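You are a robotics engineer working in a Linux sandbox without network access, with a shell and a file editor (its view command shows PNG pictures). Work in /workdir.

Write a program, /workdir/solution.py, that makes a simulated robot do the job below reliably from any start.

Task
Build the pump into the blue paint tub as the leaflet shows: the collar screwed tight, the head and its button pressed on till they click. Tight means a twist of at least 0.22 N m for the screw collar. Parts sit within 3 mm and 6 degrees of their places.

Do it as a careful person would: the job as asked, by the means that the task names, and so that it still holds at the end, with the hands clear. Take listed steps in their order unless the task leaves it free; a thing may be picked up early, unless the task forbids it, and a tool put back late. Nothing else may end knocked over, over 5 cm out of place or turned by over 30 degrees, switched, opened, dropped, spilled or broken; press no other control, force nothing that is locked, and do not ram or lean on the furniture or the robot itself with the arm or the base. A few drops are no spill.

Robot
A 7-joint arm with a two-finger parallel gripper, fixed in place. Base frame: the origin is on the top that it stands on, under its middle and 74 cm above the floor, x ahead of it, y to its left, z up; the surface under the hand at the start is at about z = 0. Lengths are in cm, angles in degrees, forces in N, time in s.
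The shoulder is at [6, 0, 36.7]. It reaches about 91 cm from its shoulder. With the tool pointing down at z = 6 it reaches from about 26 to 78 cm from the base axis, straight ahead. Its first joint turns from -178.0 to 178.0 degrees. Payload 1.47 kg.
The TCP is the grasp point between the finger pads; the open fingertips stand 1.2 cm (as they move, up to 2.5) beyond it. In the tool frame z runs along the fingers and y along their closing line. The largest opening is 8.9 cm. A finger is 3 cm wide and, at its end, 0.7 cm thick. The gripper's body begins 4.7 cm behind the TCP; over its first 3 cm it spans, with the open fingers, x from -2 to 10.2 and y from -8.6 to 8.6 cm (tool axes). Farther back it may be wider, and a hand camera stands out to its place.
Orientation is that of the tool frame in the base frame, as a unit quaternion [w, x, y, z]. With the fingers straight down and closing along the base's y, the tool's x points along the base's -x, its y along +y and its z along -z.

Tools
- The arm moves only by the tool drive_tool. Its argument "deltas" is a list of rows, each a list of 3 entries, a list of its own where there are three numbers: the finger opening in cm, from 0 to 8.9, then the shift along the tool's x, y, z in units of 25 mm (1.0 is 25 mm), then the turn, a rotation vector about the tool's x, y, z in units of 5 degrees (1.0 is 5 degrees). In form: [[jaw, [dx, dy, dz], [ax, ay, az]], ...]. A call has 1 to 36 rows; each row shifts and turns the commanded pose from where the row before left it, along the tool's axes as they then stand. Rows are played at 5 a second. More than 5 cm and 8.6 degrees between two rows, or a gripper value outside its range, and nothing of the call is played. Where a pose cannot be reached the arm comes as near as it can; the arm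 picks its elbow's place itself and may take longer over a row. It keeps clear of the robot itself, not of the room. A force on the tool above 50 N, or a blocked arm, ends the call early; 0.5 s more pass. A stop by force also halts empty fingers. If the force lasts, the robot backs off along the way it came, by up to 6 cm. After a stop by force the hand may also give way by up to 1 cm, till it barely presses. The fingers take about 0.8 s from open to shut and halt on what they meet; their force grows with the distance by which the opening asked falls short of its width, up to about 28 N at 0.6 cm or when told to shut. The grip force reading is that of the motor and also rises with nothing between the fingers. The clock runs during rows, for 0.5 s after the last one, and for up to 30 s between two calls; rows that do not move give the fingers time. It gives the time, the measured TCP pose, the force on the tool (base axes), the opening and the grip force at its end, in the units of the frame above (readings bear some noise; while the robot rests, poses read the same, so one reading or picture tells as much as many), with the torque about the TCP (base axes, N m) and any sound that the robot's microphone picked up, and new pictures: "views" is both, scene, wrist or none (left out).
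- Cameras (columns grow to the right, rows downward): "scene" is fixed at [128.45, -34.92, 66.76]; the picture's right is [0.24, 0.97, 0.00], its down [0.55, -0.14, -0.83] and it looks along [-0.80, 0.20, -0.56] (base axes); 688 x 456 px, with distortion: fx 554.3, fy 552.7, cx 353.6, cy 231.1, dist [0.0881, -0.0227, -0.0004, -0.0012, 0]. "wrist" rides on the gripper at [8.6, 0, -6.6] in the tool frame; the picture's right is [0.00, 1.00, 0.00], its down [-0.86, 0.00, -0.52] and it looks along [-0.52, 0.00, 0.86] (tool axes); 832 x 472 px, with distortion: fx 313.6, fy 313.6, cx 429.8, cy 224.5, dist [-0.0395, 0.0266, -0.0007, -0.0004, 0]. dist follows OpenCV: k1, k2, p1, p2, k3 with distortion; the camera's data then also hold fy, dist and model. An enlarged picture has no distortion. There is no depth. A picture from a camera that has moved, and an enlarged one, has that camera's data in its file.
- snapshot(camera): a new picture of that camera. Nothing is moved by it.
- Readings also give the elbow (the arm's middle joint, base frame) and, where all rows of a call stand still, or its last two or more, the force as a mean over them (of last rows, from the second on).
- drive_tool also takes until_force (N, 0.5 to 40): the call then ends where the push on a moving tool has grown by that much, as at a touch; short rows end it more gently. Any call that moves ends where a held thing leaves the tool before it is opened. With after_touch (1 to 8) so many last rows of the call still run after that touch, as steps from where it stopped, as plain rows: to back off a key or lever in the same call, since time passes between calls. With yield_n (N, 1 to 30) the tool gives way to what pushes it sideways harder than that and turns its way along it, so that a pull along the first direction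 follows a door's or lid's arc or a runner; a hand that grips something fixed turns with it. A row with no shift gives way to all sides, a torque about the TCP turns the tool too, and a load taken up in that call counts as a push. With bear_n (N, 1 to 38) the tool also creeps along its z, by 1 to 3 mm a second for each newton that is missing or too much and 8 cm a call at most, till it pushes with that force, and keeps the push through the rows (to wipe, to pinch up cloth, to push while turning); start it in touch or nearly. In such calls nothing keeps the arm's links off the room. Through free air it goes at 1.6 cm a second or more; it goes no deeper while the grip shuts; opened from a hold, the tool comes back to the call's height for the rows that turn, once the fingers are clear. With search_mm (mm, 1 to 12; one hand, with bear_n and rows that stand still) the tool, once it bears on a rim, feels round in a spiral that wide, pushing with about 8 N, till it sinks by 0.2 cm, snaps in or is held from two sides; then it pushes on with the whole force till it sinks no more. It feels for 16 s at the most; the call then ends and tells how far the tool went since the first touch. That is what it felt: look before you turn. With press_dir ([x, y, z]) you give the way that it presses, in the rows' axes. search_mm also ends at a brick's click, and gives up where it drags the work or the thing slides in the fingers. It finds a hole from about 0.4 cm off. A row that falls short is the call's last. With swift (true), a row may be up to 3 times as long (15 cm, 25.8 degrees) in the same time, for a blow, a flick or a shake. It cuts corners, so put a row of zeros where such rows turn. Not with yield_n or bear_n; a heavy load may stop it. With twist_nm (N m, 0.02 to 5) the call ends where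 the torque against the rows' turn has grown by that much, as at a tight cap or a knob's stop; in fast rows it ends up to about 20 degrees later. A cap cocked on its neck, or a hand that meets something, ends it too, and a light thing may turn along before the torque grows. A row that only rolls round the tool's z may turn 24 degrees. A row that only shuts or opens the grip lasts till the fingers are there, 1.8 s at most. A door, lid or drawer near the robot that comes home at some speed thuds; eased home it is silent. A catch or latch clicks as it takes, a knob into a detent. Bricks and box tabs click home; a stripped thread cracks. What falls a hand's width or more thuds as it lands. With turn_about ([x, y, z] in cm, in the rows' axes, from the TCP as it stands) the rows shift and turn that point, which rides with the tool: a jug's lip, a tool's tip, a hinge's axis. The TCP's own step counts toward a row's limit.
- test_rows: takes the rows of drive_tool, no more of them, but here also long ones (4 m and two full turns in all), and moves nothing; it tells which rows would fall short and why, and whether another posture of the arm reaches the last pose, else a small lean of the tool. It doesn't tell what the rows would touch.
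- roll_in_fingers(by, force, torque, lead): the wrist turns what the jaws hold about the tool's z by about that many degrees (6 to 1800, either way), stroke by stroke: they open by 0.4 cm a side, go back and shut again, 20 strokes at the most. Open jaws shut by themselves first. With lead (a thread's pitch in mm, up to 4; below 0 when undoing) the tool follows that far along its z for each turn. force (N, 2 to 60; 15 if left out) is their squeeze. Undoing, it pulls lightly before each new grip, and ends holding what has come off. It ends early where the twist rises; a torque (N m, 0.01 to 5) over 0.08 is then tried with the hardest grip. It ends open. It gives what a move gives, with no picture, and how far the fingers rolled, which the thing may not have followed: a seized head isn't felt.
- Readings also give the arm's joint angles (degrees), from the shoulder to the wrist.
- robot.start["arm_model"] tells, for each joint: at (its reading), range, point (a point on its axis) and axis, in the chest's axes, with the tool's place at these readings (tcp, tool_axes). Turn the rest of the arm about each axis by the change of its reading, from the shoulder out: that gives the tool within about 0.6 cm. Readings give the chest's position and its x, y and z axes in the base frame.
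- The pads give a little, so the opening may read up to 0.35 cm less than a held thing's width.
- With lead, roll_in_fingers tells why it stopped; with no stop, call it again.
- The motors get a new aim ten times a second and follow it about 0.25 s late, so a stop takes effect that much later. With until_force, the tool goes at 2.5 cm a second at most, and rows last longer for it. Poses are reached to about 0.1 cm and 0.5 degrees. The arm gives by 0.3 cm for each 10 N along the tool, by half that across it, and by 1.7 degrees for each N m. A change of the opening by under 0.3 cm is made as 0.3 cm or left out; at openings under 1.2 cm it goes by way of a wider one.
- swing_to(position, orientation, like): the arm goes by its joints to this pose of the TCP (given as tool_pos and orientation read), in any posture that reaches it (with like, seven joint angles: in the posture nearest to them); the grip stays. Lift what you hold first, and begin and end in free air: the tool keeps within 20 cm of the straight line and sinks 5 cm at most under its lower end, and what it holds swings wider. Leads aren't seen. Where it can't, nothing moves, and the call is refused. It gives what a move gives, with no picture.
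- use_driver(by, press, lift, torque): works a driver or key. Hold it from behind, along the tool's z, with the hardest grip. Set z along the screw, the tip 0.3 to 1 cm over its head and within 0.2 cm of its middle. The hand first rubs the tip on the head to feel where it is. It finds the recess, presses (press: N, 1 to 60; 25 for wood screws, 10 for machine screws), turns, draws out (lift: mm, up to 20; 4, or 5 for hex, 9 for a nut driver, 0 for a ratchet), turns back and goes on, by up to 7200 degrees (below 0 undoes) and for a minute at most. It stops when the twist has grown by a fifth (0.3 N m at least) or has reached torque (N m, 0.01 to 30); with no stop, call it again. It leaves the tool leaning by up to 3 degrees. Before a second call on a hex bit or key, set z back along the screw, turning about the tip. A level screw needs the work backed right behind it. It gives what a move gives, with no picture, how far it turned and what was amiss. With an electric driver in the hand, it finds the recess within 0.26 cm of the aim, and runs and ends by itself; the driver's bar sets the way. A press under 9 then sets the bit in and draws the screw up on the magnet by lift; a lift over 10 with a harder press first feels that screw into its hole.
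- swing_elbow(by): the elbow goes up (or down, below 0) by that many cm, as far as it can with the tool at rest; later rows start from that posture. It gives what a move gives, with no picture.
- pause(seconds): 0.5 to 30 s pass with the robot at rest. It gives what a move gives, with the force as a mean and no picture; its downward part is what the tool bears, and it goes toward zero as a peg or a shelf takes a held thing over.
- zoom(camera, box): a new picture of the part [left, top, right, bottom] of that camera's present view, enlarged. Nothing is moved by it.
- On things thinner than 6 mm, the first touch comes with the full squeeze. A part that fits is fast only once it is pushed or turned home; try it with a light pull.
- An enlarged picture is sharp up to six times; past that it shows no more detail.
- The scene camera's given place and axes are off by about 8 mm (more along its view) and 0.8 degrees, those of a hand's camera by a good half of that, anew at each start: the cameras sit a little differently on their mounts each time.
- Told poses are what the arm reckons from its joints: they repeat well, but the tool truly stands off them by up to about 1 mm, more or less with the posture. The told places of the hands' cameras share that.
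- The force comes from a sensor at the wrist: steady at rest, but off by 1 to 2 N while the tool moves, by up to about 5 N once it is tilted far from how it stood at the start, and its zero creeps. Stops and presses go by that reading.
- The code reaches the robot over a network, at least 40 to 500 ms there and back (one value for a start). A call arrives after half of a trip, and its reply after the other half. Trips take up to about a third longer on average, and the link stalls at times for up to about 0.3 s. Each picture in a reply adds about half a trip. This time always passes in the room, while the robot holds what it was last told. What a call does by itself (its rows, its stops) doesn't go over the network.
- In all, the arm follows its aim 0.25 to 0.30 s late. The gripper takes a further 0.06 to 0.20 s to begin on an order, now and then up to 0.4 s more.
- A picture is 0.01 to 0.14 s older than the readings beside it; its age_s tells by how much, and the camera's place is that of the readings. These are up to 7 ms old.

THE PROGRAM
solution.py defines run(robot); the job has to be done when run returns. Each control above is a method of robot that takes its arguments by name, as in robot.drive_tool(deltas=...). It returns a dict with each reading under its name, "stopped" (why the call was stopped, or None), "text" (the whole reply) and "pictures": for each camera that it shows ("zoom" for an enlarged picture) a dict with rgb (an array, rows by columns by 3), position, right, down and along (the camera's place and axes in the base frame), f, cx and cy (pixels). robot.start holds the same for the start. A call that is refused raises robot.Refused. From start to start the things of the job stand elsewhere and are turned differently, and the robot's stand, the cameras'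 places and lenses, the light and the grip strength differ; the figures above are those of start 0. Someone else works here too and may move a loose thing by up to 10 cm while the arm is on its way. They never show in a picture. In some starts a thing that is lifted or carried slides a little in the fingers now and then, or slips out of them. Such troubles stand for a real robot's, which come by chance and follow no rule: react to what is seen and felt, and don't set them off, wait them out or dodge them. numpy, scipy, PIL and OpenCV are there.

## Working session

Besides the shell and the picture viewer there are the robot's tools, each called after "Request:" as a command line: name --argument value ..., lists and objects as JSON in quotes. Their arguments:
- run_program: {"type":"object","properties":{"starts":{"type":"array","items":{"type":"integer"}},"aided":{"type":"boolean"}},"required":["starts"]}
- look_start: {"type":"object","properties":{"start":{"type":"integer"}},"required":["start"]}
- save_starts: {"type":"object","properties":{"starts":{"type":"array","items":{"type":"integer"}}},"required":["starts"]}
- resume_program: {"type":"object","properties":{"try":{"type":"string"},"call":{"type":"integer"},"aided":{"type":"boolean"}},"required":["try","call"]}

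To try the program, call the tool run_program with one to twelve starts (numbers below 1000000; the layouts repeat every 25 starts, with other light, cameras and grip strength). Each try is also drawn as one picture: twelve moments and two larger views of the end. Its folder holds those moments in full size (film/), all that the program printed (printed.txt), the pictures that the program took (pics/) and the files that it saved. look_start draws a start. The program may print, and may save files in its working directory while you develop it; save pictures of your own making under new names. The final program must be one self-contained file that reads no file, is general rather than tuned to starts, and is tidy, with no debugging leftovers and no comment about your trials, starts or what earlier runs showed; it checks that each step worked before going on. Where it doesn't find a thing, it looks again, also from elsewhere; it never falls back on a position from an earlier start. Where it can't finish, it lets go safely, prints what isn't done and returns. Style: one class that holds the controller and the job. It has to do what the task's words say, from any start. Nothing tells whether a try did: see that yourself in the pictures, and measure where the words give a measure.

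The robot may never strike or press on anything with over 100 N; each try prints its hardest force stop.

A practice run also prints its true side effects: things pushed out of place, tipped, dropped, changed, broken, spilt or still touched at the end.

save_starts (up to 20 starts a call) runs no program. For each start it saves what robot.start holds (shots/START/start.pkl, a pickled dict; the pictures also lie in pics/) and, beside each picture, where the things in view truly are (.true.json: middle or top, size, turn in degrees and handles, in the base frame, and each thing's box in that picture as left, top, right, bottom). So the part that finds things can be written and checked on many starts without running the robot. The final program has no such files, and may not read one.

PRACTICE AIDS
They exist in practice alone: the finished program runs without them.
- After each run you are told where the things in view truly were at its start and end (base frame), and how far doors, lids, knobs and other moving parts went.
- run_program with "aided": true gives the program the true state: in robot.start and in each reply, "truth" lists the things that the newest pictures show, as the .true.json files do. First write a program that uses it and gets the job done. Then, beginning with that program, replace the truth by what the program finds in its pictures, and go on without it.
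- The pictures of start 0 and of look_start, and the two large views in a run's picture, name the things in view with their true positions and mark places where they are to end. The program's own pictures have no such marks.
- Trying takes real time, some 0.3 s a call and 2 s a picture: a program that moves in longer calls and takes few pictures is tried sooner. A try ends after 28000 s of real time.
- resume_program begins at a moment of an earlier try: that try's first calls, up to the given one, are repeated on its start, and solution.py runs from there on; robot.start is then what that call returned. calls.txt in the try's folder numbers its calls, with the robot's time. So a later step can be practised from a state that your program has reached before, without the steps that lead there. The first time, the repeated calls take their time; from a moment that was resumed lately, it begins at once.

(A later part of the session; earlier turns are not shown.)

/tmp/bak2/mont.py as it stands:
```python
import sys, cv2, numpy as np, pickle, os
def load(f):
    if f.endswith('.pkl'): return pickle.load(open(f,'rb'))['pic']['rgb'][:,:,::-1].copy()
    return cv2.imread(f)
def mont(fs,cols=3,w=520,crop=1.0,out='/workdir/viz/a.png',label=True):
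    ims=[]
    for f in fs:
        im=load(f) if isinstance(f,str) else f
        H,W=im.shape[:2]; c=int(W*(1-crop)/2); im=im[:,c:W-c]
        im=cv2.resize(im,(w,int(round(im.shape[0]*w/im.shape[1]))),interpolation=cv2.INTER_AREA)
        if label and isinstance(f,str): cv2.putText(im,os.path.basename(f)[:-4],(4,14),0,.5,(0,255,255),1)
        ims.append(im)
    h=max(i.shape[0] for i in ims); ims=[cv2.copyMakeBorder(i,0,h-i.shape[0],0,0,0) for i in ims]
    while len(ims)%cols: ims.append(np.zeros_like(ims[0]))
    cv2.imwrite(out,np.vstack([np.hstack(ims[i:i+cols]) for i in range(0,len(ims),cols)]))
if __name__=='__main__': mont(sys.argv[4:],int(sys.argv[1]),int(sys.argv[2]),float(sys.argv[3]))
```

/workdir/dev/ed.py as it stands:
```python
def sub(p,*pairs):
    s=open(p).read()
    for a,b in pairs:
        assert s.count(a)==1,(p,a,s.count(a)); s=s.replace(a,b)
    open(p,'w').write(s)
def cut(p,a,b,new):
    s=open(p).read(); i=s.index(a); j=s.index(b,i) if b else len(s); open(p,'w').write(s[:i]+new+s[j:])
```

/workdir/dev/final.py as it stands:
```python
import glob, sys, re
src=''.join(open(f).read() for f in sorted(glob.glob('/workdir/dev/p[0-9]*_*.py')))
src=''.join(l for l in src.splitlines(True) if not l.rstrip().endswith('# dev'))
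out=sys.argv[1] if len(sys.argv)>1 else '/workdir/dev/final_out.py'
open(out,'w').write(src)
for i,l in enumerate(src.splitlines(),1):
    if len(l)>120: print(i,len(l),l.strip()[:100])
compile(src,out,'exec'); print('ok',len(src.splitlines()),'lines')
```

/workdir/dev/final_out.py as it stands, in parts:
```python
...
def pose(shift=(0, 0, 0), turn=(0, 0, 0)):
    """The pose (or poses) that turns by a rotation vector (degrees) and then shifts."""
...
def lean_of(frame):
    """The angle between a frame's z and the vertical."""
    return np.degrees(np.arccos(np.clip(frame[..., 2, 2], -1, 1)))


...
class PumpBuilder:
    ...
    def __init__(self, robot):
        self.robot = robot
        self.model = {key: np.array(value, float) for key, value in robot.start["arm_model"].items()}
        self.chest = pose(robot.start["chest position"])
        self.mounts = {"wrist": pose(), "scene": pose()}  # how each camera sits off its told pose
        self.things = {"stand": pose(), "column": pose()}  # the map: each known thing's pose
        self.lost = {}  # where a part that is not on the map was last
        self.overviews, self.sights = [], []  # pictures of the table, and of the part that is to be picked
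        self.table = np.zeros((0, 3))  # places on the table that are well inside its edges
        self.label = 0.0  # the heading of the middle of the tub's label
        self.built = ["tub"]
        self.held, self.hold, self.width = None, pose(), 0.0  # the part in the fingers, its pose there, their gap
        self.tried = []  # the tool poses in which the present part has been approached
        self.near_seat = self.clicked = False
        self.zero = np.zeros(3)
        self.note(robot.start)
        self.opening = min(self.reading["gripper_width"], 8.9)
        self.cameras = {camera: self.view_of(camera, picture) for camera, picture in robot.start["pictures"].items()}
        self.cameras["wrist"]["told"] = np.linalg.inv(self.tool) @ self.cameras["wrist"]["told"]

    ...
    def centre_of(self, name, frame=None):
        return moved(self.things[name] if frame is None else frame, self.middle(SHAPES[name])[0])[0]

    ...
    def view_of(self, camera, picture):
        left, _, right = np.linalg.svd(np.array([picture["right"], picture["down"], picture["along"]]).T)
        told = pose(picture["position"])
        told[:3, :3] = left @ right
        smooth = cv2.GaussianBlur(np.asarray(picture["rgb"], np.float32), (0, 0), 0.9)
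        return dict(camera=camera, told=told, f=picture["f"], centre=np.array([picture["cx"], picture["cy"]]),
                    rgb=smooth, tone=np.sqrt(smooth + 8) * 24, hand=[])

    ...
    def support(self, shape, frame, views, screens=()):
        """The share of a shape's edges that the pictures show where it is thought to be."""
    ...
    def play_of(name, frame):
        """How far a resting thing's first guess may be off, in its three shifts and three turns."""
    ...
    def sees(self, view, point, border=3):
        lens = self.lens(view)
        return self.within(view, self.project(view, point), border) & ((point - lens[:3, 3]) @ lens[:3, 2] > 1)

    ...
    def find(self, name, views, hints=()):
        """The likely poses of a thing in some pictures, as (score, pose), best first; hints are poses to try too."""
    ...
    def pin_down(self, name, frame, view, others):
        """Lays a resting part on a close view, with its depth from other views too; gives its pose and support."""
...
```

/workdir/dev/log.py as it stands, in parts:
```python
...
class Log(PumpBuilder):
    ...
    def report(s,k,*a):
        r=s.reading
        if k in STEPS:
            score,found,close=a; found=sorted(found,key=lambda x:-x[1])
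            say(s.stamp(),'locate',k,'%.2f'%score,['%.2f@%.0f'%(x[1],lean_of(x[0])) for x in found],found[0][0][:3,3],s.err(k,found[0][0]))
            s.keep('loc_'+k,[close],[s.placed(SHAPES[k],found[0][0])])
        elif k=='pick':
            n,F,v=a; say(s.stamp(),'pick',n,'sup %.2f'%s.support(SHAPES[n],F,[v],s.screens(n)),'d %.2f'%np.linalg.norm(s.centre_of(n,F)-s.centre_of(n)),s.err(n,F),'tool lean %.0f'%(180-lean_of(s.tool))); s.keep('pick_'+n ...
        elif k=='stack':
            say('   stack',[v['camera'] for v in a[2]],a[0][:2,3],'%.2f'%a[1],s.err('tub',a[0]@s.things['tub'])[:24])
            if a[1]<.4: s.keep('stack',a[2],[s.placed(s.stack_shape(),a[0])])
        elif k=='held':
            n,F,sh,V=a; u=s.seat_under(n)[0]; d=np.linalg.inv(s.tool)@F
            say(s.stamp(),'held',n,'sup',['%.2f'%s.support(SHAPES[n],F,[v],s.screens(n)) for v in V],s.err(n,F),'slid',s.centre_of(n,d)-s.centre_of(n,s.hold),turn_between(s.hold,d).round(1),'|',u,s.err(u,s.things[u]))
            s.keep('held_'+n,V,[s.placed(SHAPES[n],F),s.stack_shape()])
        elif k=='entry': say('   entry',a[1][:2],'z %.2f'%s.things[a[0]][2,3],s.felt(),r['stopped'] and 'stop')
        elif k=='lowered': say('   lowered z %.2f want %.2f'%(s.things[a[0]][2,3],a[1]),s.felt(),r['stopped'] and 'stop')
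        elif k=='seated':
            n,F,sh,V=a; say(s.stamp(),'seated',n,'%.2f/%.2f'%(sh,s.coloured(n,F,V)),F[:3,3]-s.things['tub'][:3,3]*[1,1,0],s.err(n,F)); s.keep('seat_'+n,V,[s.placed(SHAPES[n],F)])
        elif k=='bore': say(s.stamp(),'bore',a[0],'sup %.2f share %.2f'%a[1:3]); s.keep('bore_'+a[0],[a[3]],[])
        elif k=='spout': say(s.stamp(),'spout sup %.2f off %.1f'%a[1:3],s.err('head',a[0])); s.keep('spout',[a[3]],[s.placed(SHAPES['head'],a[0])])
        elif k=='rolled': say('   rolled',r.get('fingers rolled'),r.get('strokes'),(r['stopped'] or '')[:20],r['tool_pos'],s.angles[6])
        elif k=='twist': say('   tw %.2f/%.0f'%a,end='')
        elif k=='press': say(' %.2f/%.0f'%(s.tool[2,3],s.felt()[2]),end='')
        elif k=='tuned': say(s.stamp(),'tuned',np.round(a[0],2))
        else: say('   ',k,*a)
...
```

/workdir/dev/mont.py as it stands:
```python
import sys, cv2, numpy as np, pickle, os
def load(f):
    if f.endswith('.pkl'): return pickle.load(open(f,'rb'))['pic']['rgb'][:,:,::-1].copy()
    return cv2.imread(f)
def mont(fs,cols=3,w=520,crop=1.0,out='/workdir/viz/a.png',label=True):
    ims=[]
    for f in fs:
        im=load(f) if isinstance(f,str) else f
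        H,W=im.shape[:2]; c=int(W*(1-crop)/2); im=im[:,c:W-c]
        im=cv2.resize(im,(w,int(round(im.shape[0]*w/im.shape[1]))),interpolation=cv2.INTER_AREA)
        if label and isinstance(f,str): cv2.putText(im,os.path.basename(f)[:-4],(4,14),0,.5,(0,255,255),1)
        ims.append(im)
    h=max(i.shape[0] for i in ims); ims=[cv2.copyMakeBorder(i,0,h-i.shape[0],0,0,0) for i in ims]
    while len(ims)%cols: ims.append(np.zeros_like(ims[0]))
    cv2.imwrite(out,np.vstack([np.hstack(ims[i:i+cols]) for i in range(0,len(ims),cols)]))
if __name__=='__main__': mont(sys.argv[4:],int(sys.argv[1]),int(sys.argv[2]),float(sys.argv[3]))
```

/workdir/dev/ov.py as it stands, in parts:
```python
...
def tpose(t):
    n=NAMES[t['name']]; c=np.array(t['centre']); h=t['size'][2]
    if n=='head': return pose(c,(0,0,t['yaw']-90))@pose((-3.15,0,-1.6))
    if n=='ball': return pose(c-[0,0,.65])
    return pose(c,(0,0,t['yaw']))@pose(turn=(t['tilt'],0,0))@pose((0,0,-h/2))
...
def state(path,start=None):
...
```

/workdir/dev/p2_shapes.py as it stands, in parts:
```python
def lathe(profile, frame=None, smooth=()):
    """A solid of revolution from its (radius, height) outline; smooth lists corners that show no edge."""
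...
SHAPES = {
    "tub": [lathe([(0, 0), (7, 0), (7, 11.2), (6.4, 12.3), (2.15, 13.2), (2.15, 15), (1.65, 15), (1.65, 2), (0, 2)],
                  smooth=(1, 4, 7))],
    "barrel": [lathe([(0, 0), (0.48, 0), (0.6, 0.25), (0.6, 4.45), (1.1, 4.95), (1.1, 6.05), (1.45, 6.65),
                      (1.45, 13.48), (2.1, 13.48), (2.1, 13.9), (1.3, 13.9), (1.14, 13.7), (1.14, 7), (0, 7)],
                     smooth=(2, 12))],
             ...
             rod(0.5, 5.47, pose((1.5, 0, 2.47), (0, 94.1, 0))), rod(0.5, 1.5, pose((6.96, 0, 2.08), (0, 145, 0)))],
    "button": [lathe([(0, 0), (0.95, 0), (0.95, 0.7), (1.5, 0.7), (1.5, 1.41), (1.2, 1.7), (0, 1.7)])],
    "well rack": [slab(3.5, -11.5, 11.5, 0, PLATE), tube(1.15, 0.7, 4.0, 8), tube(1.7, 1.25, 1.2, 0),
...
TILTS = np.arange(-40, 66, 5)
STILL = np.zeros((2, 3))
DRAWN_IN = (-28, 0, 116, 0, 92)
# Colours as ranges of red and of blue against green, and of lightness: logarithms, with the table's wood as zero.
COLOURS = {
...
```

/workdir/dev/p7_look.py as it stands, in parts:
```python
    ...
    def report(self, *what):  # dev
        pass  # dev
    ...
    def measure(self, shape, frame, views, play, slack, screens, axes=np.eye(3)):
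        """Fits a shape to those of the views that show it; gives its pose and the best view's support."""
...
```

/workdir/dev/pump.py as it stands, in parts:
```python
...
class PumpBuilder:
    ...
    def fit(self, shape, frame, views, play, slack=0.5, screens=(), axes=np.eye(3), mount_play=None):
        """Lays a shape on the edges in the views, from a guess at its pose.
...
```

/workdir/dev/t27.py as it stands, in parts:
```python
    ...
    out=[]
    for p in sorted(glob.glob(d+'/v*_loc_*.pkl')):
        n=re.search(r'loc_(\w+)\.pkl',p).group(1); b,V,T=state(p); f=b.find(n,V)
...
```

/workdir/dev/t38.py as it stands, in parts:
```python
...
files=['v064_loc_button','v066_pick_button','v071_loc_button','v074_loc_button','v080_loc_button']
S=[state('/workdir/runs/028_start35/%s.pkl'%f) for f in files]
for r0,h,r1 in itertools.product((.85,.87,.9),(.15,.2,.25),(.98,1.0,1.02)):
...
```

```bash
cd /workdir/dev && python - <<'E'
from ed import *
sub('p2_shapes.py',('''    "button": [lathe([(0, 0), (0.95, 0), (0.95, 0.7), (1.5, 0.7), (1.5, 1.41), (1.2, 1.7), (0, 1.7)])],''',
'''    "button": [lathe([(0, 0), (0.85, 0), (0.98, 0.2), (0.98, 0.7), (1.5, 0.7), (1.5, 1.41), (1.2, 1.7), (0, 1.7)])],'''))
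E
cat > t39.py <<'E'
# hypothesis choice in locate: close view alone vs. close + earlier views
from ov import *
import json,sys
def pics(d):
    out=[]
    for f in sorted(glob.glob(d+'/pics/*_zoom.json')):
        j=json.load(open(f)); out.append((f,j))
    return out
def mk(b,f,j):
    rgb=cv2.imread(f[:-4]+'png')[:,:,::-1]
    return b.view_of('wrist',dict(j,rgb=rgb))
def agreement(b,name,frame,views):
    shape,screens,play=SHAPES[name],b.screens(name),b.play_of(name,frame)
    return [b.support(shape,b.fit(shape,frame,[v],np.minimum(play,[.2,.2,.02,.3,.3,1]),.2,screens),[v],screens) for v in views]
names=sys.argv[2].split(',')
for d in sorted(glob.glob('/workdir/runs/'+sys.argv[1])):
    P=pics(d)
    for f in sorted(glob.glob(d+'/v*_loc_*.pkl')):
        n=f.split('_loc_')[1][:-4]
        if n not in names: continue
        b,V,T=state(f); close=V[0]
        k=[i for i,(g,j) in enumerate(P) if np.linalg.norm(np.array(j['position'])-close['told'][:3,3])<.05]
        if not k or n not in T: continue
        c=np.array(T[n]['centre'])
        if not b.sees(close,c): continue
        far=mk(b,*P[k[0]-1])
        if np.linalg.norm(far['told'][:3,3]-c)>60 or not b.sees(far,c): continue
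        rough=b.find(n,[close],[g for s,g in b.find(n,[far])[:1]])[:3]
        found=[b.pin_down(n,F,close,[far]) for _,F in rough]
        print(f[14:],'truth %.0f'%T[n]['tilt'],' | '.join('%3.0f: %.2f + %.2f (r %.2f) e%.1f'%(lean_of(F),s,agreement(b,n,F,[far])[0],r[0],np.linalg.norm(b.centre_of(n,F)-c)) for (F,s),r in zip(found,rough)),flush=True)
E
(OMP_NUM_THREADS=1 python t39.py '028*' spring,button > /tmp/a.txt 2>&1 &  OMP_NUM_THREADS=1 python t39.py '02[157]*' spring,button > /tmp/b.txt 2>&1; wait); cat /tmp/a.txt /tmp/b.txt
```

```text
028_start30/v020_loc_spring.pkl truth 0   0: 0.83 + 0.64 (r 1.26) e0.1 |  91: 0.58 + 0.21 (r 0.93) e2.1 |  93: 0.59 + 0.14 (r 0.90) e1.3
028_start30/v059_loc_button.pkl truth 0   0: 0.86 + 0.91 (r 1.30) e0.1 | 180: 0.39 + 0.34 (r 0.88) e0.1 |  50: 0.29 + 0.49 (r 0.88) e0.3
028_start35/v015_loc_spring.pkl truth 0   0: 0.70 + 0.86 (r 1.12) e0.1 |  88: 0.65 + 0.27 (r 1.02) e1.4 |  88: 0.61 + 0.18 (r 0.95) e1.2
028_start35/v057_loc_button.pkl truth 0   0: 0.80 + 0.87 (r 1.29) e0.2 | 180: 0.41 + 0.36 (r 0.86) e0.2 |  49: 0.34 + 0.44 (r 0.85) e0.3
028_start35/v064_loc_button.pkl truth 180 180: 0.91 + 0.86 (r 1.37) e0.2 |   0: 0.80 + 0.63 (r 1.15) e0.3 |  50: 0.50 + 0.41 (r 0.96) e0.5
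028_start35/v071_loc_button.pkl truth 180 180: 0.88 + 0.70 (r 1.33) e0.1 |   0: 0.56 + 0.72 (r 0.99) e0.2 |  44: 0.47 + 0.45 (r 0.83) e0.3
028_start35/v074_loc_button.pkl truth 180 180: 0.88 + 0.59 (r 1.33) e0.1 |   0: 0.64 + 0.62 (r 1.06) e0.2 |  45: 0.43 + 0.44 (r 0.83) e0.3
028_start35/v077_loc_button.pkl truth 180 180: 0.88 + 0.59 (r 1.34) e0.1 |   0: 0.57 + 0.62 (r 0.99) e0.2 |  46: 0.45 + 0.43 (r 0.81) e0.3
028_start35/v080_loc_button.pkl truth 180 180: 0.89 + 0.60 (r 1.34) e0.1 |   0: 0.66 + 0.61 (r 1.05) e0.1 |  45: 0.47 + 0.45 (r 0.84) e0.3
028_start35/v083_loc_button.pkl truth 180 180: 0.89 + 0.60 (r 1.34) e0.1 |   0: 0.69 + 0.66 (r 1.04) e0.2 |  44: 0.44 + 0.51 (r 0.84) e0.3
028_start52/v018_loc_spring.pkl truth 0   0: 0.80 + 0.66 (r 1.16) e0.2 |  91: 0.59 + 0.25 (r 0.92) e1.5 |  95: 0.57 + 0.20 (r 0.90) e1.9
028_start52/v057_loc_button.pkl truth 0   0: 0.83 + 0.95 (r 1.31) e0.2 | 180: 0.40 + 0.23 (r 0.88) e0.4 |  52: 0.46 + 0.43 (r 0.87) e0.3
028_start53/v055_loc_button.pkl truth 0   0: 0.77 + 0.90 (r 1.24) e0.2 | 180: 0.36 + 0.34 (r 0.85) e0.4 |  47: 0.33 + 0.51 (r 0.80) e0.3
028_start57/v015_loc_spring.pkl truth 0   0: 0.80 + 0.83 (r 1.17) e0.1 |  94: 0.62 + 0.20 (r 0.98) e1.4 |  93: 0.73 + 0.27 (r 0.95) e1.2
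028_start57/v053_loc_button.pkl truth 0   0: 0.83 + 0.93 (r 1.29) e0.2 |  52: 0.35 + 0.48 (r 0.86) e0.4 | 180: 0.35 + 0.37 (r 0.84) e0.1
028_start59/v016_loc_spring.pkl truth 0   0: 0.79 + 0.83 (r 1.21) e0.1 |  92: 0.59 + 0.24 (r 1.02) e1.3 |  86: 0.56 + 0.25 (r 0.96) e1.3
028_start59/v055_loc_button.pkl truth 0   0: 0.87 + 0.95 (r 1.32) e0.1 | 180: 0.41 + 0.30 (r 0.88) e0.3 |  48: 0.37 + 0.49 (r 0.88) e0.3
028_start63/v016_loc_spring.pkl truth 0   0: 0.74 + 0.72 (r 1.13) e0.2 |  92: 0.58 + 0.24 (r 0.89) e2.2 |  95: 0.63 + 0.22 (r 0.87) e1.8
028_start63/v054_loc_button.pkl truth 0   0: 0.81 + 0.92 (r 1.30) e0.0 | 180: 0.40 + 0.34 (r 0.87) e0.3 |  47: 0.39 + 0.47 (r 0.83) e0.2
028_start65/v015_loc_spring.pkl truth 0   0: 0.76 + 0.81 (r 1.12) e0.1 |  92: 0.66 + 0.22 (r 0.95) e1.4 |  98: 0.63 + 0.22 (r 0.94) e1.3
028_start65/v054_loc_button.pkl truth 0   0: 0.87 + 0.95 (r 1.34) e0.0 | 180: 0.44 + 0.35 (r 0.93) e0.3 |  88: 0.30 + 0.25 (r 0.81) e0.8
021_start29/v023_loc_spring.pkl truth 0   0: 0.82 + 0.71 (r 1.24) e0.2 |  88: 0.60 + 0.21 (r 0.97) e1.9 |  95: 0.56 + 0.19 (r 0.92) e1.5
021_start29/v028_loc_spring.pkl truth 90  92: 0.70 + 0.61 (r 0.86) e0.2 |  92: 0.75 + 0.60 (r 0.85) e0.2 |  92: 0.69 + 0.63 (r 0.78) e0.2
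021_start31/v023_loc_spring.pkl truth 0   0: 0.76 + 0.69 (r 1.18) e0.1 |  91: 0.57 + 0.16 (r 1.04) e2.2 |  90: 0.57 + 0.21 (r 0.98) e1.4
021_start31/v027_loc_spring.pkl truth 90  92: 0.66 + 0.54 (r 0.85) e0.1 |  88: 0.69 + 0.47 (r 0.76) e0.1 |   0: 0.46 + 0.20 (r 0.53) e2.2
021_start33/v023_loc_spring.pkl truth 0   0: 0.80 + 0.67 (r 1.23) e0.1 |  89: 0.62 + 0.21 (r 0.91) e1.6 |  90: 0.63 + 0.21 (r 0.86) e1.6
021_start33/v027_loc_spring.pkl truth 90  91: 0.73 + 0.62 (r 0.81) e0.1 |  89: 0.69 + 0.55 (r 0.76) e0.1 |   0: 0.48 + 0.28 (r 0.60) e2.3
021_start33/v031_loc_spring.pkl truth 90  92: 0.73 + 0.50 (r 0.93) e0.1 |  92: 0.72 + 0.52 (r 0.92) e0.1 |   0: 0.46 + 0.45 (r 0.58) e2.1
021_start33/v035_loc_spring.pkl truth 90  91: 0.64 + 0.52 (r 0.84) e0.1 |  88: 0.69 + 0.69 (r 0.81) e0.1 |   0: 0.52 + 0.34 (r 0.60) e2.1
021_start37/v023_loc_spring.pkl truth 0   0: 0.78 + 0.71 (r 1.15) e0.1 |  91: 0.62 + 0.34 (r 0.98) e1.1 |  88: 0.70 + 0.33 (r 0.97) e1.2
021_start37/v027_loc_spring.pkl truth 90  90: 0.73 + 0.63 (r 0.99) e0.2 |  93: 0.74 + 0.60 (r 0.85) e0.1 |  88: 0.75 + 0.65 (r 0.80) e0.1
021_start37/v032_loc_spring.pkl truth 175   0: 0.74 + 0.79 (r 1.17) e0.3 |  86: 0.69 + 0.64 (r 0.98) e1.4 |  93: 0.57 + 0.62 (r 0.98) e1.5
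021_start39/v024_loc_spring.pkl truth 0   0: 0.87 + 0.66 (r 1.26) e0.2 |  90: 0.59 + 0.23 (r 0.93) e2.2 |  90: 0.56 + 0.31 (r 0.91) e1.4
021_start39/v029_loc_spring.pkl truth 109  92: 0.69 + 0.40 (r 1.01) e0.7 |  88: 0.66 + 0.38 (r 0.99) e0.7 |  89: 0.66 + 0.37 (r 0.77) e0.7
021_start39/v034_loc_spring.pkl truth 109  90: 0.70 + 0.43 (r 0.97) e0.6 |  90: 0.69 + 0.47 (r 0.96) e0.6 |   0: 0.50 + 0.59 (r 0.65) e1.4
021_start39/v038_loc_spring.pkl truth 109  91: 0.66 + 0.44 (r 1.02) e0.7 |  90: 0.68 + 0.49 (r 0.99) e0.7 |   0: 0.49 + 0.30 (r 0.68) e2.0
021_start39/v043_loc_spring.pkl truth 90  88: 0.76 + 0.52 (r 1.05) e0.1 |  91: 0.75 + 0.46 (r 0.89) e0.1 |  90: 0.67 + 0.41 (r 0.82) e0.1
025_start54/v015_loc_spring.pkl truth 0   0: 0.76 + 0.72 (r 1.12) e0.2 |  94: 0.64 + 0.25 (r 0.98) e1.7 |  90: 0.62 + 0.31 (r 0.95) e1.7
025_start54/v019_loc_spring.pkl truth 0   0: 0.74 + 0.86 (r 1.11) e0.2 |  89: 0.67 + 0.44 (r 1.01) e1.3 |  95: 0.62 + 0.30 (r 0.97) e1.8
025_start54/v058_loc_button.pkl truth 0   0: 0.82 + 0.92 (r 1.31) e0.1 | 180: 0.40 + 0.34 (r 0.90) e0.1 |  88: 0.28 + 0.18 (r 0.81) e0.9
025_start56/v015_loc_spring.pkl truth 0   0: 0.77 + 0.74 (r 1.19) e0.1 |  91: 0.66 + 0.27 (r 1.09) e1.4 |  92: 0.71 + 0.26 (r 1.04) e1.3
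025_start56/v053_loc_button.pkl truth 0   0: 0.79 + 0.92 (r 1.26) e0.1 |  49: 0.28 + 0.49 (r 0.84) e0.2 | 180: 0.35 + 0.37 (r 0.83) e0.3
025_start56/v057_loc_button.pkl truth 0   0: 0.78 + 0.70 (r 1.25) e0.1 | 180: 0.34 + 0.44 (r 0.85) e0.2 |  49: 0.31 + 0.45 (r 0.82) e0.2
025_start58/v015_loc_spring.pkl truth 0   0: 0.77 + 0.78 (r 1.19) e0.2 |  93: 0.62 + 0.24 (r 0.93) e1.6 |  97: 0.64 + 0.17 (r 0.93) e1.6
025_start58/v054_loc_button.pkl truth 0   0: 0.86 + 0.92 (r 1.32) e0.2 | 180: 0.47 + 0.27 (r 0.94) e0.4 |  88: 0.30 + 0.24 (r 0.79) e0.7
025_start61/v015_loc_spring.pkl truth 0   0: 0.77 + 0.67 (r 1.13) e0.2 |  91: 0.61 + 0.25 (r 1.04) e1.3 |  96: 0.64 + 0.20 (r 1.01) e1.2
025_start61/v054_loc_button.pkl truth 0   0: 0.86 + 0.95 (r 1.32) e0.2 | 180: 0.41 + 0.36 (r 0.88) e0.3 |  48: 0.40 + 0.53 (r 0.86) e0.3
025_start61/v058_loc_button.pkl truth 0   0: 0.84 + 0.85 (r 1.31) e0.1 | 180: 0.46 + 0.38 (r 0.92) e0.2 |  50: 0.36 + 0.48 (r 0.83) e0.3
025_start62/v055_loc_button.pkl truth 0   0: 0.87 + 0.91 (r 1.37) e0.2 | 180: 0.47 + 0.34 (r 0.94) e0.1 |  52: 0.38 + 0.42 (r 0.83) e0.6
025_start64/v015_loc_spring.pkl truth 0   0: 0.80 + 0.71 (r 1.17) e0.0 |  92: 0.60 + 0.28 (r 0.92) e1.7 |  92: 0.59 + 0.28 (r 0.89) e1.4
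025_start64/v056_loc_button.pkl truth 0   0: 0.85 + 0.87 (r 1.29) e0.1 |  51: 0.43 + 0.42 (r 0.89) e0.4 | 180: 0.41 + 0.34 (r 0.89) e0.2
027_start58/v016_loc_button.pkl truth 0   0: 0.87 + 0.91 (r 1.35) e0.2 | 180: 0.49 + 0.26 (r 0.97) e0.4 |  47: 0.32 + 0.52 (r 0.90) e0.2
027_start58/v020_loc_button.pkl truth 180 180: 0.93 + 0.84 (r 1.40) e0.1 |   0: 0.63 + 0.68 (r 1.06) e0.4 |  50: 0.49 + 0.25 (r 0.90) e1.0
027_start58/v023_loc_button.pkl truth 0   0: 0.87 + 0.95 (r 1.31) e0.2 | 180: 0.42 + 0.47 (r 0.89) e0.1 |  49: 0.37 + 0.49 (r 0.88) e0.3
```

```bash
cd /workdir/dev && sed -n 160,186p p7_look.py && grep -n "np.minimum(play" p5_spot.py
```

```text
    def locate(self, name):
        """Finds a loose part and takes its pose from close by."""
        size = self.middle(SHAPES[name])[1]
        for views in self.searches(name):
            visited = []
            for score, guess in self.find(name, views):
                centre = self.centre_of(name, guess)
                if score < 0.45 or len(visited) > 3 or any(np.linalg.norm(centre - other) < 3 for other in visited):
                    continue
                visited.append(centre)
                with contextlib.suppress(Setback):
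                    close = self.look_at(centre, size + 2.5, 20 + size, 32)
                    others = [view for view in views if self.sees(view, centre)]
                    rough = self.find(name, [close], [guess])[:3]
                    found = [self.pin_down(name, frame, close, others) for _, frame in rough]
                    frame, shown = max(found, key=lambda each: each[1])
                    self.report(name, score, found, close)  # dev
                    if shown > 0.55 + 0.5 * self.doubt(name, frame, [close]):
                        self.things[name], self.sights = frame, [close, *others]
                        return
        raise Setback(f"the {name} was not found")

    def report(self, *what):  # dev
        pass  # dev
  # dev
    def measure(self, shape, frame, views, play, slack, screens, axes=np.eye(3)):
        """Fits a shape to those of the views that show it; gives its pose and the best view's support."""
170:            near = self.fit(shape, frame, [view], np.minimum(play, [0.2, 0.2, 0.02, 0.3, 0.3, 1]), 0.2, screens)
178:                near = self.fit(shape, start, [view], np.minimum(play, [0.3, 0.3, 0.02, 1, 1, 4]), 0, screens)
```

```bash
cd /workdir/dev && python - <<'E'
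from ed import *
sub('p7_look.py',('''                    frame, shown = max(found, key=lambda each: each[1])
                    self.report(name, score, found, close)  # dev
''','''                    frame, shown = max(found, key=lambda each: each[1] + 0.4 * self.borne_out(name, each[0], others))
                    self.report(name, score, [(frame, shown + 1e-3)] + [e for e in found if e[0] is not frame], close)  # dev
'''),
('''    def locate(self, name):
''','''    def borne_out(self, name, frame, views):
        """The support that the best of some views gives to a resting part's pose."""
        play, screens = np.minimum(self.play_of(name, frame), SLIGHT), self.screens(name)
        return max((self.measure(SHAPES[name], frame, [view], play, 0.2, screens)[1] for view in views), default=0.0)

    def locate(self, name):
'''))
sub('p5_spot.py',('np.minimum(play, [0.2, 0.2, 0.02, 0.3, 0.3, 1])','np.minimum(play, SLIGHT)'))
sub('p2_shapes.py',('STILL = np.zeros((2, 3))\n','STILL = np.zeros((2, 3))\nSLIGHT = (0.2, 0.2, 0.02, 0.3, 0.3, 1)\n'))
sub('log.py',('score,found,close=a; found=sorted(found,key=lambda x:-x[1])','score,found,close=a'))
E
python final.py && OMP_NUM_THREADS=1 python -c "
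from ov import *
b,V,T=state('/workdir/runs/028_start35/v015_loc_spring.pkl'); print(b.borne_out('spring',tpose(T['spring']),V), b.borne_out('spring',tpose(T['spring']),[]))"
```

```text
ok 1772 lines
0.7325789194021907 0.0
```

Request:
run_program --starts '[50,51,55,60,66,67,68,69,76,77,83,87]' --aided true

```text
start 50: the program ran to its end; ended at 376 s after 224 calls; force stops 0; side effects: none; picture: runs/029_start50/film.png
truly, at the start (base frame, cm): blue paint tub middle [40.7, -32.8, 7.5], turned -64.0 degrees; pump barrel middle [60.8, -30.5, 1.9], turned 139.0 degrees; valve ball middle [76.6, -27.6, 0.7], turned -174.0 degrees; pump spring middle [34.4, 1.8, 1.0], turned 162.0 degrees; pump piston middle [39.6, -50.4, 4.3], turned -101.0 degrees; guide bush middle [48.2, -11.6, 1.0], turned -126.0 degrees; lock sleeve middle [39.3, 4.3, 1.3], turned -55.0 degrees; screw collar middle [58.2, -23.1, 1.5], turned -138.0 degrees; pump head middle [22.8, -18.1, 5.6], turned -107.0 degrees; blue button middle [58.9, -52.4, 0.9], turned -86.0 degrees; peg rack middle [28.2, -11.4, 2.7], turned 163.0 degrees
truly, at the end (base frame, cm): blue paint tub middle [40.7, -32.8, 7.5], turned -64.0 degrees; pump barrel middle [40.7, -32.7, 8.5], turned -37.0 degrees; valve ball middle [76.6, -27.6, 0.7], turned -174.0 degrees; pump spring middle [34.8, 9.6, 1.0], turned -19.0 degrees; pump piston middle [39.6, -50.4, 4.3], turned -101.0 degrees; guide bush middle [48.2, -11.6, 1.0], turned -126.0 degrees; lock sleeve middle [39.3, 4.3, 1.3], turned -55.0 degrees; screw collar middle [58.2, -23.1, 1.5], turned -138.0 degrees; pump head middle [22.8, -18.1, 5.6], turned -107.0 degrees; blue button middle [58.9, -52.4, 0.9], turned -86.0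 degrees; peg rack middle [28.2, -11.4, 2.7], turned 163.0 degrees
[92|139|229|v12] setback: the ball is not between the fingers as it should be
[111|169|300|v16] setback: the ball is not between the fingers as it should be
[144|229|1552|v21] setback: the ball is not between the fingers as it should be
[165|264|1589|v25] setback: the fingers met something beside the ball
[178|287|1614|v29] setback: the ball is no longer where it was
[199|325|1656|v33] setback: the ball is not between the fingers as it should be
[221|370|1708|v37] setback: the ball is not between the fingers as it should be
[223|376|1712|v37] ['the ball is not built in', 'the spring is not built in', 'the piston is not built in', 'the bush is not built in', 'the collar is not built in', 'the sleeve is not built in', 'the head is not built in', 'the button is not built in']

start 51: the program ran to its end; ended at 920 s after 594 calls; force stops 0; side effects: none; picture: runs/029_start51/film.png
truly, at the start (base frame, cm): blue paint tub middle [51.9, 22.8, 7.5], turned 56.0 degrees; pump barrel middle [28.4, 46.8, 1.5], turned 85.0 degrees; valve ball middle [19.4, 25.3, 0.7], turned -131.0 degrees; pump spring middle [83.7, 28.6, 2.0], turned 119.0 degrees; pump piston middle [34.3, 15.5, 4.3], turned -106.0 degrees; guide bush middle [51.8, 41.9, 1.0], turned 155.0 degrees; lock sleeve middle [74.2, 9.3, 1.3], turned -153.0 degrees; screw collar middle [16.7, 48.5, 1.5], turned -4.0 degrees; pump head middle [74.3, 33.2, 5.6], turned 85.0 degrees; blue button middle [18.0, 31.8, 0.9], turned 52.0 degrees; well rack middle [28.0, 31.0, 2.4], turned 0.0 degrees; leaflet middle [48.0, 57.7, 13.3], turned 0.0 degrees; peg rack middle [70.5, 25.5, 2.7], turned -5.0 degrees
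truly, at the end (base frame, cm): blue paint tub middle [51.8, 22.8, 7.5], turned 48.0 degrees; lock sleeve middle [51.8, 22.8, 17.9], turned -41.0 degrees; screw collar middle [51.8, 22.8, 15.1], turned 40.0 degrees; pump head middle [54.2, 20.8, 21.3], turned 49.0 degrees; blue button middle [51.8, 22.9, 23.4], turned -67.0 degrees; well rack middle [28.0, 31.0, 2.4], turned 0.0 degrees; peg rack middle [70.5, 25.4, 2.7], turned -5.0 degrees
[387|630|2213|v43] setback: the sleeve slipped in the fingers or out of them
[594|920|2803|v65] DONE

start 55: the program ran to its end; ended at 966 s after 563 calls; force stops 0; side effects: none; picture: runs/029_start55/film.png
truly, at the start (base frame, cm): blue paint tub middle [30.1, 31.4, 7.5], turned -178.0 degrees; pump barrel middle [13.9, 38.8, 1.5], turned 158.0 degrees; valve ball middle [33.4, 43.9, 0.7], turned 0.0 degrees; pump spring middle [41.6, 44.4, 2.0], turned 107.0 degrees; pump piston middle [19.6, 71.5, 4.3], turned -135.0 degrees; guide bush middle [31.2, 7.6, 1.0], turned 80.0 degrees; lock sleeve middle [26.0, -3.5, 1.3], turned 139.0 degrees; screw collar middle [14.0, 62.2, 1.5], turned -62.0 degrees; pump head middle [38.7, 14.7, 5.6], turned 4.0 degrees; blue button middle [37.2, 48.8, 0.9], turned -3.0 degrees
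truly, at the end (base frame, cm): blue paint tub middle [30.0, 31.4, 7.5], turned 180.0 degrees; lock sleeve middle [29.9, 31.5, 17.9], turned -87.0 degrees; screw collar middle [30.0, 31.4, 15.1], turned 125.0 degrees; pump head middle [29.9, 34.6, 21.3], turned 179.0 degrees; blue button middle [29.9, 31.4, 23.4], turned -49.0 degrees; peg rack middle [30.6, 17.4, 2.7], turned -86.0 degrees; leaflet middle [56.6, 38.7, 13.3], turned -89.0 degrees; well rack middle [31.0, 57.0, 2.4], turned -90.0 degrees
[562|965|2932|v62] DONE

start 60: the program ran to its end; ended at 1020 s after 587 calls; force stops 0; side effects: none; picture: runs/029_start60/film.png
truly, at the start (base frame, cm): blue paint tub middle [54.3, -12.0, 7.5], turned -45.0 degrees; pump barrel middle [26.8, -9.9, 1.8], turned 142.0 degrees; valve ball middle [29.3, 5.8, 0.7], turned -9.0 degrees; pump spring middle [76.1, -17.6, 2.0], turned -104.0 degrees; pump piston middle [40.0, -17.4, 4.3], turned -93.0 degrees; guide bush middle [71.1, -29.8, 1.0], turned 74.0 degrees; lock sleeve middle [50.7, -36.0, 1.3], turned -136.0 degrees; screw collar middle [40.9, -6.9, 1.5], turned -45.0 degrees; pump head middle [69.6, -21.7, 5.6], turned 47.0 degrees; blue button middle [17.9, -9.1, 0.9], turned -76.0 degrees; peg rack middle [61.8, -25.4, 2.7], turned -43.0 degrees; leaflet middle [60.5, 9.2, 13.3], turned -45.0 degrees; well rack middle [34.6, 2.1, 2.4], turned -45.0 degrees
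truly, at the end (base frame, cm): blue paint tub middle [54.4, -11.9, 7.5], turned -50.0 degrees; lock sleeve middle [54.5, -11.9, 17.9], turned -133.0 degrees; screw collar middle [54.4, -11.9, 15.1], turned 1.0 degrees; pump head middle [52.1, -13.9, 21.3], turned -51.0 degrees; blue button middle [54.5, -11.9, 23.4], turned 14.0 degrees; leaflet middle [60.5, 9.2, 13.3], turned -45.0 degrees; well rack middle [34.6, 2.1, 2.4], turned -45.0 degrees; peg rack middle [61.8, -25.4, 2.7], turned -43.0 degrees
[586|1020|2935|v60] DONE

start 66: the program ran to its end; ended at 978 s after 569 calls; force stops 0; side effects: none; picture: runs/029_start66/film.png
truly, at the start (base frame, cm): blue paint tub middle [48.0, 30.9, 7.5], turned -152.0 degrees; pump barrel middle [2.0, 34.1, 1.5], turned -67.0 degrees; valve ball middle [34.7, 14.1, 0.7], turned -78.0 degrees; pump spring middle [50.3, 10.3, 2.0], turned 99.0 degrees; pump piston middle [21.8, 22.5, 5.1], turned 135.0 degrees; guide bush middle [73.6, 22.4, 1.0], turned 93.0 degrees; lock sleeve middle [65.9, 11.5, 1.3], turned -179.0 degrees; screw collar middle [42.6, 12.4, 1.5], turned -96.0 degrees; pump head middle [66.2, 34.0, 5.6], turned 90.0 degrees; blue button middle [7.2, 27.7, 0.9], turned 45.0 degrees; peg rack middle [63.0, 26.0, 2.7], turned 0.0 degrees; well rack middle [24.7, 26.1, 2.4], turned 3.0 degrees; leaflet middle [42.7, 52.5, 13.3], turned 0.0 degrees
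truly, at the end (base frame, cm): blue paint tub middle [47.9, 30.8, 7.5], turned -158.0 degrees; lock sleeve middle [47.9, 30.9, 17.9], turned 89.0 degrees; screw collar middle [47.9, 30.8, 15.1], turned 41.0 degrees; pump head middle [46.8, 33.8, 21.3], turned -158.0 degrees; blue button middle [47.9, 30.8, 23.4], turned -77.0 degrees; leaflet middle [42.7, 52.5, 13.3], turned 0.0 degrees; well rack middle [24.7, 26.1, 2.4], turned 3.0 degrees; peg rack middle [63.0, 26.0, 2.7], turned 0.0 degrees
[569|977|2908|v62] DONE

start 67: the program ran to its end; ended at 1061 s after 585 calls; force stops 0; side effects: none; picture: runs/029_start67/film.png
truly, at the start (base frame, cm): blue paint tub middle [44.8, 8.4, 7.5], turned -89.0 degrees; pump barrel middle [23.5, 11.1, 1.5], turned -93.0 degrees; valve ball middle [38.8, 37.0, 0.7], turned 2.0 degrees; pump spring middle [53.8, 29.5, 2.0], turned 174.0 degrees; pump piston middle [24.5, 23.3, 5.1], turned 78.0 degrees; guide bush middle [45.7, 28.6, 1.0], turned 106.0 degrees; lock sleeve middle [41.9, 21.4, 1.3], turned -24.0 degrees; screw collar middle [13.9, 41.2, 1.5], turned 133.0 degrees; pump head middle [71.2, 34.4, 5.6], turned 102.0 degrees; blue button middle [32.0, 26.1, 0.9], turned -157.0 degrees; leaflet middle [51.8, 51.6, 13.3], turned 3.0 degrees; well rack middle [23.4, 27.8, 2.4], turned 3.0 degrees
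truly, at the end (base frame, cm): blue paint tub middle [44.8, 8.4, 7.5], turned -89.0 degrees; lock sleeve middle [44.6, 8.3, 17.9], turned -114.0 degrees; screw collar middle [44.8, 8.4, 15.1], turned -160.0 degrees; pump head middle [41.5, 8.2, 21.3], turned -88.0 degrees; blue button middle [44.6, 8.3, 23.4], turned 128.0 degrees
[585|1061|2980|v63] DONE

start 68: the simulator could not run this start; take another

start 69: the program ran to its end; ended at 1024 s after 584 calls; force stops 0; side effects: none; picture: runs/029_start69/film.png
truly, at the start (base frame, cm): blue paint tub middle [44.1, 20.7, 7.5], turned 148.0 degrees; pump barrel middle [43.3, -3.1, 1.5], turned -177.0 degrees; valve ball middle [19.7, 28.7, 0.7], turned -36.0 degrees; pump spring middle [73.5, 38.9, 2.0], turned -143.0 degrees; pump piston middle [59.5, 23.2, 4.3], turned 91.0 degrees; guide bush middle [75.4, 16.4, 1.0], turned 10.0 degrees; lock sleeve middle [58.5, 18.9, 1.3], turned -26.0 degrees; screw collar middle [17.4, 16.0, 1.5], turned 140.0 degrees; pump head middle [70.3, 24.4, 5.6], turned 90.0 degrees; blue button middle [9.2, 27.0, 0.9], turned -61.0 degrees; leaflet middle [48.0, 42.7, 13.3], turned 0.0 degrees; well rack middle [28.0, 16.0, 2.4], turned 0.0 degrees
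truly, at the end (base frame, cm): blue paint tub middle [44.1, 20.7, 7.5], turned 148.0 degrees; lock sleeve middle [44.2, 20.6, 17.9], turned -64.0 degrees; screw collar middle [44.1, 20.7, 15.1], turned 88.0 degrees; pump head middle [46.0, 23.1, 21.3], turned 145.0 degrees; blue button middle [44.2, 20.5, 23.4], turned 165.0 degrees; leaflet middle [48.0, 42.7, 13.3], turned 0.0 degrees; well rack middle [28.0, 16.0, 2.4], turned 0.0 degrees
[583|1024|3012|v63] DONE

start 76: the program ran to its end; ended at 880 s after 562 calls; force stops 0; side effects: none; picture: runs/029_start76/film.png
truly, at the start (base frame, cm): blue paint tub middle [51.9, 22.8, 7.5], turned 56.0 degrees; pump barrel middle [28.4, 46.8, 1.5], turned 85.0 degrees; valve ball middle [19.4, 25.3, 0.7], turned -131.0 degrees; pump spring middle [83.7, 28.6, 2.0], turned 119.0 degrees; pump piston middle [34.3, 15.5, 4.3], turned -106.0 degrees; guide bush middle [51.8, 41.9, 1.0], turned 155.0 degrees; lock sleeve middle [74.2, 9.3, 1.3], turned -153.0 degrees; screw collar middle [16.7, 48.5, 1.5], turned -4.0 degrees; pump head middle [74.3, 33.2, 5.6], turned 85.0 degrees; blue button middle [18.0, 31.8, 0.9], turned 52.0 degrees; well rack middle [28.0, 31.0, 2.4], turned 0.0 degrees
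truly, at the end (base frame, cm): blue paint tub middle [51.8, 22.8, 7.5], turned 48.0 degrees; lock sleeve middle [51.7, 22.7, 17.9], turned 158.0 degrees; screw collar middle [51.8, 22.8, 15.1], turned 57.0 degrees; pump head middle [54.1, 20.7, 21.4], turned 50.0 degrees; blue button middle [51.7, 22.7, 23.4], turned -52.0 degrees; well rack middle [28.0, 31.0, 2.4], turned 0.0 degrees; peg rack middle [70.5, 25.5, 2.7], turned -5.0 degrees
[562|880|2973|v62] DONE

start 77: the simulator could not run this start; take another

start 83: the simulator could not run this start; take another

start 87: the program ran to its end; ended at 1010 s after 635 calls; force stops 0; side effects: none; picture: runs/029_start87/film.png
truly, at the start (base frame, cm): blue paint tub middle [57.8, -6.6, 7.5], turned 137.0 degrees; pump barrel middle [36.4, -8.9, 1.5], turned -21.0 degrees; valve ball middle [27.0, 4.5, 0.7], turned 54.0 degrees; pump spring middle [40.5, -34.3, 2.0], turned -152.0 degrees; pump piston middle [46.1, 0.5, 4.3], turned -133.0 degrees; guide bush middle [78.9, -28.0, 1.0], turned 165.0 degrees; lock sleeve middle [82.4, -21.4, 1.3], turned -22.0 degrees; screw collar middle [45.2, -16.4, 1.5], turned -127.0 degrees; pump head middle [73.4, -15.7, 5.6], turned 49.0 degrees; blue button middle [24.3, -4.9, 0.9], turned 30.0 degrees; well rack middle [38.2, 5.7, 2.4], turned -45.0 degrees; leaflet middle [78.4, 2.6, 13.3], turned -45.0 degrees; peg rack middle [65.8, -19.7, 2.7], turned -41.0 degrees
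truly, at the end (base frame, cm): blue paint tub middle [57.8, -6.6, 7.5], turned 130.0 degrees; lock sleeve middle [57.8, -6.5, 17.9], turned -83.0 degrees; screw collar middle [57.8, -6.6, 15.1], turned 6.0 degrees; pump head middle [60.2, -4.5, 21.3], turned 130.0 degrees; blue button middle [57.8, -6.5, 23.4], turned 152.0 degrees; leaflet middle [78.4, 2.6, 13.3], turned -45.0 degrees; well rack middle [38.2, 5.7, 2.4], turned -45.0 degrees; peg rack middle [65.9, -19.7, 2.7], turned -41.0 degrees
[138|229|1641|v18] setback: the spring is no longer where it was
[628|1010|3073|v67] DONE
```

```bash
cd /workdir; cut -c1-220 runs/029_start50/log.txt | head -90; python dev/mont.py 3 520 1 runs/029_start50/v0{09,11,13,15,17,18}_*ball_0.jpg 2>&1 | tail -1; ls runs/029_start50 | grep jpg
```

```text
[17|23|22|v1] tuned [0.97 0.88 0.95 0.93 0.95]
[32|40|88|v1] survey 4 views; mounts [ 0.37  0.14  0.35 -0.32 -0.41  0.47] [-0.01  0.47  0.05 -0.02  0.5  -0.62]
    tub err [-0.12 -0.06  0.03] lean 0/0
    ball err [-42.21  30.51  -0.05] lean 0/0
    spring err [-0.49 -1.51  0.96] lean 0/90
[32|40|88|v2] == barrel
   stack ['scene'] [ 0. -0.] 0.83 err [-0.11 -0.06  0.03] 
[39|69|135|v3] locate barrel 1.26 ['0.86@90', '0.86@90', '0.33@89'] [ 56.09 -35.76   1.91] err [-0.12 -0.04  0.06] lean 90/89
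   plan barrel direct  lean 80 [ 0.    0.96 11.66] 5.5s
[43|79|150|v5] pick barrel sup 0.88 d 0.02 err [-0.11 -0.05  0.06] lean 89/89 tool lean 10
   stack ['scene'] [0.01 0.  ] 0.83 err [-0.11 -0.06  0.03] 
   REFUSED swing_to it found no way there; nothing moved [-23.  43.   0.  78. -12.  63. -64.] [-13.  14.   0. 118. -70.  96. 144.] [ 41. -32.  37.]
   stack ['wrist', 'scene'] [ 0.12 -0.05] 0.91 err [ 0.   -0.11  0.03] 
[59|99|180|v6] held barrel sup ['0.94', '0.70'] err [-0.03 -0.12  0.07] lean 0/0 slid [ 0.15 -0.05  0.12] [0.1 0.4 0.3] | tub err [ 0.   -0.11  0.03] lean 0/0
   entry [0. 0.] z 14.25 [-0.1  0.   0.4] None
   lowered z 5.58 want 5.62 [0.1 0.3 0.2] None
   stack ['wrist', 'scene'] [-0.11  0.06] 0.67 err [-0.1  -0.05  0.03] 
[72|113|198|v7] seated barrel 0.97/0.99 [0.04 0.18 1.59] err [ 0.01 -0.04  0.04] lean 0/0
[72|113|199|v8] == ball
   stack ['scene'] [-0.05  0.02] 0.67 err [-0.05 -0.08  0.03] 
[79|122|214|v9] locate ball 0.84 ['0.67@0', '0.69@0'] [34.68  2.46  0.19] err [-41.92  30.06   0.14] lean 0/0
   plan ball direct  lean 0 [0.  0.  2.5] 1.6s
[83|128|222|v11] pick ball sup 0.72 d 0.71 err [-42.41  29.55   0.25] lean 0/0 tool lean 0
[92|139|229|v12] !! setback: the ball is not between the fingers as it should be
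[94|144|232|v12] == ball
   stack ['scene'] [-0.06  0.02] 0.70 err [-0.05 -0.08  0.03] 
[101|153|253|v13] locate ball 0.77 ['0.67@0'] [34.23  2.83  0.04] err [-42.37  30.43  -0.01] lean 0/0
   plan ball direct  lean 0 [ 0.   -0.    2.65] 1.2s
[105|160|276|v15] pick ball sup 0.60 d 0.41 err [-41.98  30.3   -0.04] lean 0/0 tool lean 0
[111|169|300|v16] !! setback: the ball is not between the fingers as it should be
[113|180|390|v16] == ball
   stack ['scene'] [-0.06  0.02] 0.70 err [-0.05 -0.08  0.03] 
[120|192|1513|v17] locate ball 1.00 ['0.60@0'] [34.37  3.02  0.2 ] err [-42.23  30.62   0.15] lean 0/0
[131|208|1532|v18] locate ball 1.09 ['0.76@0', '0.54@0'] [34.19  3.1   0.34] err [-42.41  30.7    0.29] lean 0/0
   plan ball direct  lean 0 [-0.   0.   2.5] 0.3s
[135|216|1540|v20] pick ball sup 0.71 d 0.25 err [-42.24  30.87   0.36] lean 0/0 tool lean 0
[144|229|1552|v21] !! setback: the ball is not between the fingers as it should be
[146|236|1557|v21] == ball
   stack ['scene'] [-0.06  0.03] 0.70 err [-0.05 -0.08  0.03] 
[153|246|1571|v22] locate ball 0.96 ['0.71@0', '0.59@0'] [34.68  2.09  0.13] err [-41.92  29.69   0.08] lean 0/0
   plan ball direct  lean 30 [0.01 0.05 2.95] 0.4s
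[157|252|1577|v24] pick ball sup 0.63 d 0.42 err [-41.93  29.31   0.27] lean 0/0 tool lean 30
[165|264|1589|v25] !! setback: the fingers met something beside the ball
[166|268|1591|v25] == ball
   stack ['scene'] [-0.06  0.03] 0.70 err [-0.05 -0.08  0.03] 
[173|279|1606|v26] locate ball 0.72 ['0.68@0', '0.56@0'] [34.47  2.32  0.07] err [-42.13  29.92   0.02] lean 0/0
   plan ball direct  lean 30 [ 0.   -0.05  3.  ] 0.5s
[178|287|1614|v28] pick ball sup 0.00 d 0.17 err [-42.06  29.85   0.17] lean 0/0 tool lean 30
[178|287|1614|v29] !! setback: the ball is no longer where it was
[179|292|1618|v29] == ball
   stack ['scene'] [-0.06  0.03] 0.70 err [-0.05 -0.08  0.03] 
[186|304|1635|v30] locate ball 0.91 ['0.59@0', '0.52@0'] [34.85  2.3   0.11] err [-41.75  29.9    0.06] lean 0/0
   plan ball direct  lean 0 [0.   0.   2.55] 0.4s
[190|311|1643|v32] pick ball sup 0.74 d 0.69 err [-42.09  30.49   0.15] lean 0/0 tool lean 0
   MOVED spring [34.8, 1.6, 1.0] [34.0, 8.5, 1.1] 179.0 -165.0 194
[199|325|1656|v33] !! setback: the ball is not between the fingers as it should be
[201|331|1660|v33] == ball
   stack ['scene'] [-0.06  0.03] 0.70 err [-0.05 -0.08  0.03] 
[208|345|1681|v34] locate ball 0.73 ['0.70@0', '0.44@0'] [33.79  7.41  0.01] err [-42.81  35.01  -0.04] lean 0/0
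   plan ball direct  lean 10 [-0.37 -0.64  2.88] 0.7s
[212|356|1694|v36] pick ball sup 0.59 d 0.63 err [-42.41  35.48   0.1 ] lean 0/0 tool lean 10
[221|370|1708|v37] !! setback: the ball is not between the fingers as it should be
[223|376|1712|v37] !! ['the ball is not built in', 'the spring is not built in', 'the piston is not built in', 'the bush is not built in', 'the collar is not built in', 'the sleeve is not built in', 'the head is not buil
v003_loc_barrel_0.jpg
v005_pick_barrel_0.jpg
v006_held_barrel_0.jpg
v006_held_barrel_1.jpg
v007_seat_barrel_0.jpg
v007_seat_barrel_1.jpg
v009_loc_ball_0.jpg
v011_pick_ball_0.jpg
v013_loc_ball_0.jpg
v015_pick_ball_0.jpg
v017_loc_ball_0.jpg
v018_loc_ball_0.jpg
v020_pick_ball_0.jpg
v022_loc_ball_0.jpg
v024_pick_ball_0.jpg
v026_loc_ball_0.jpg
v028_pick_ball_0.jpg
v030_loc_ball_0.jpg
v032_pick_ball_0.jpg
v034_loc_ball_0.jpg
v036_pick_ball_0.jpg
```

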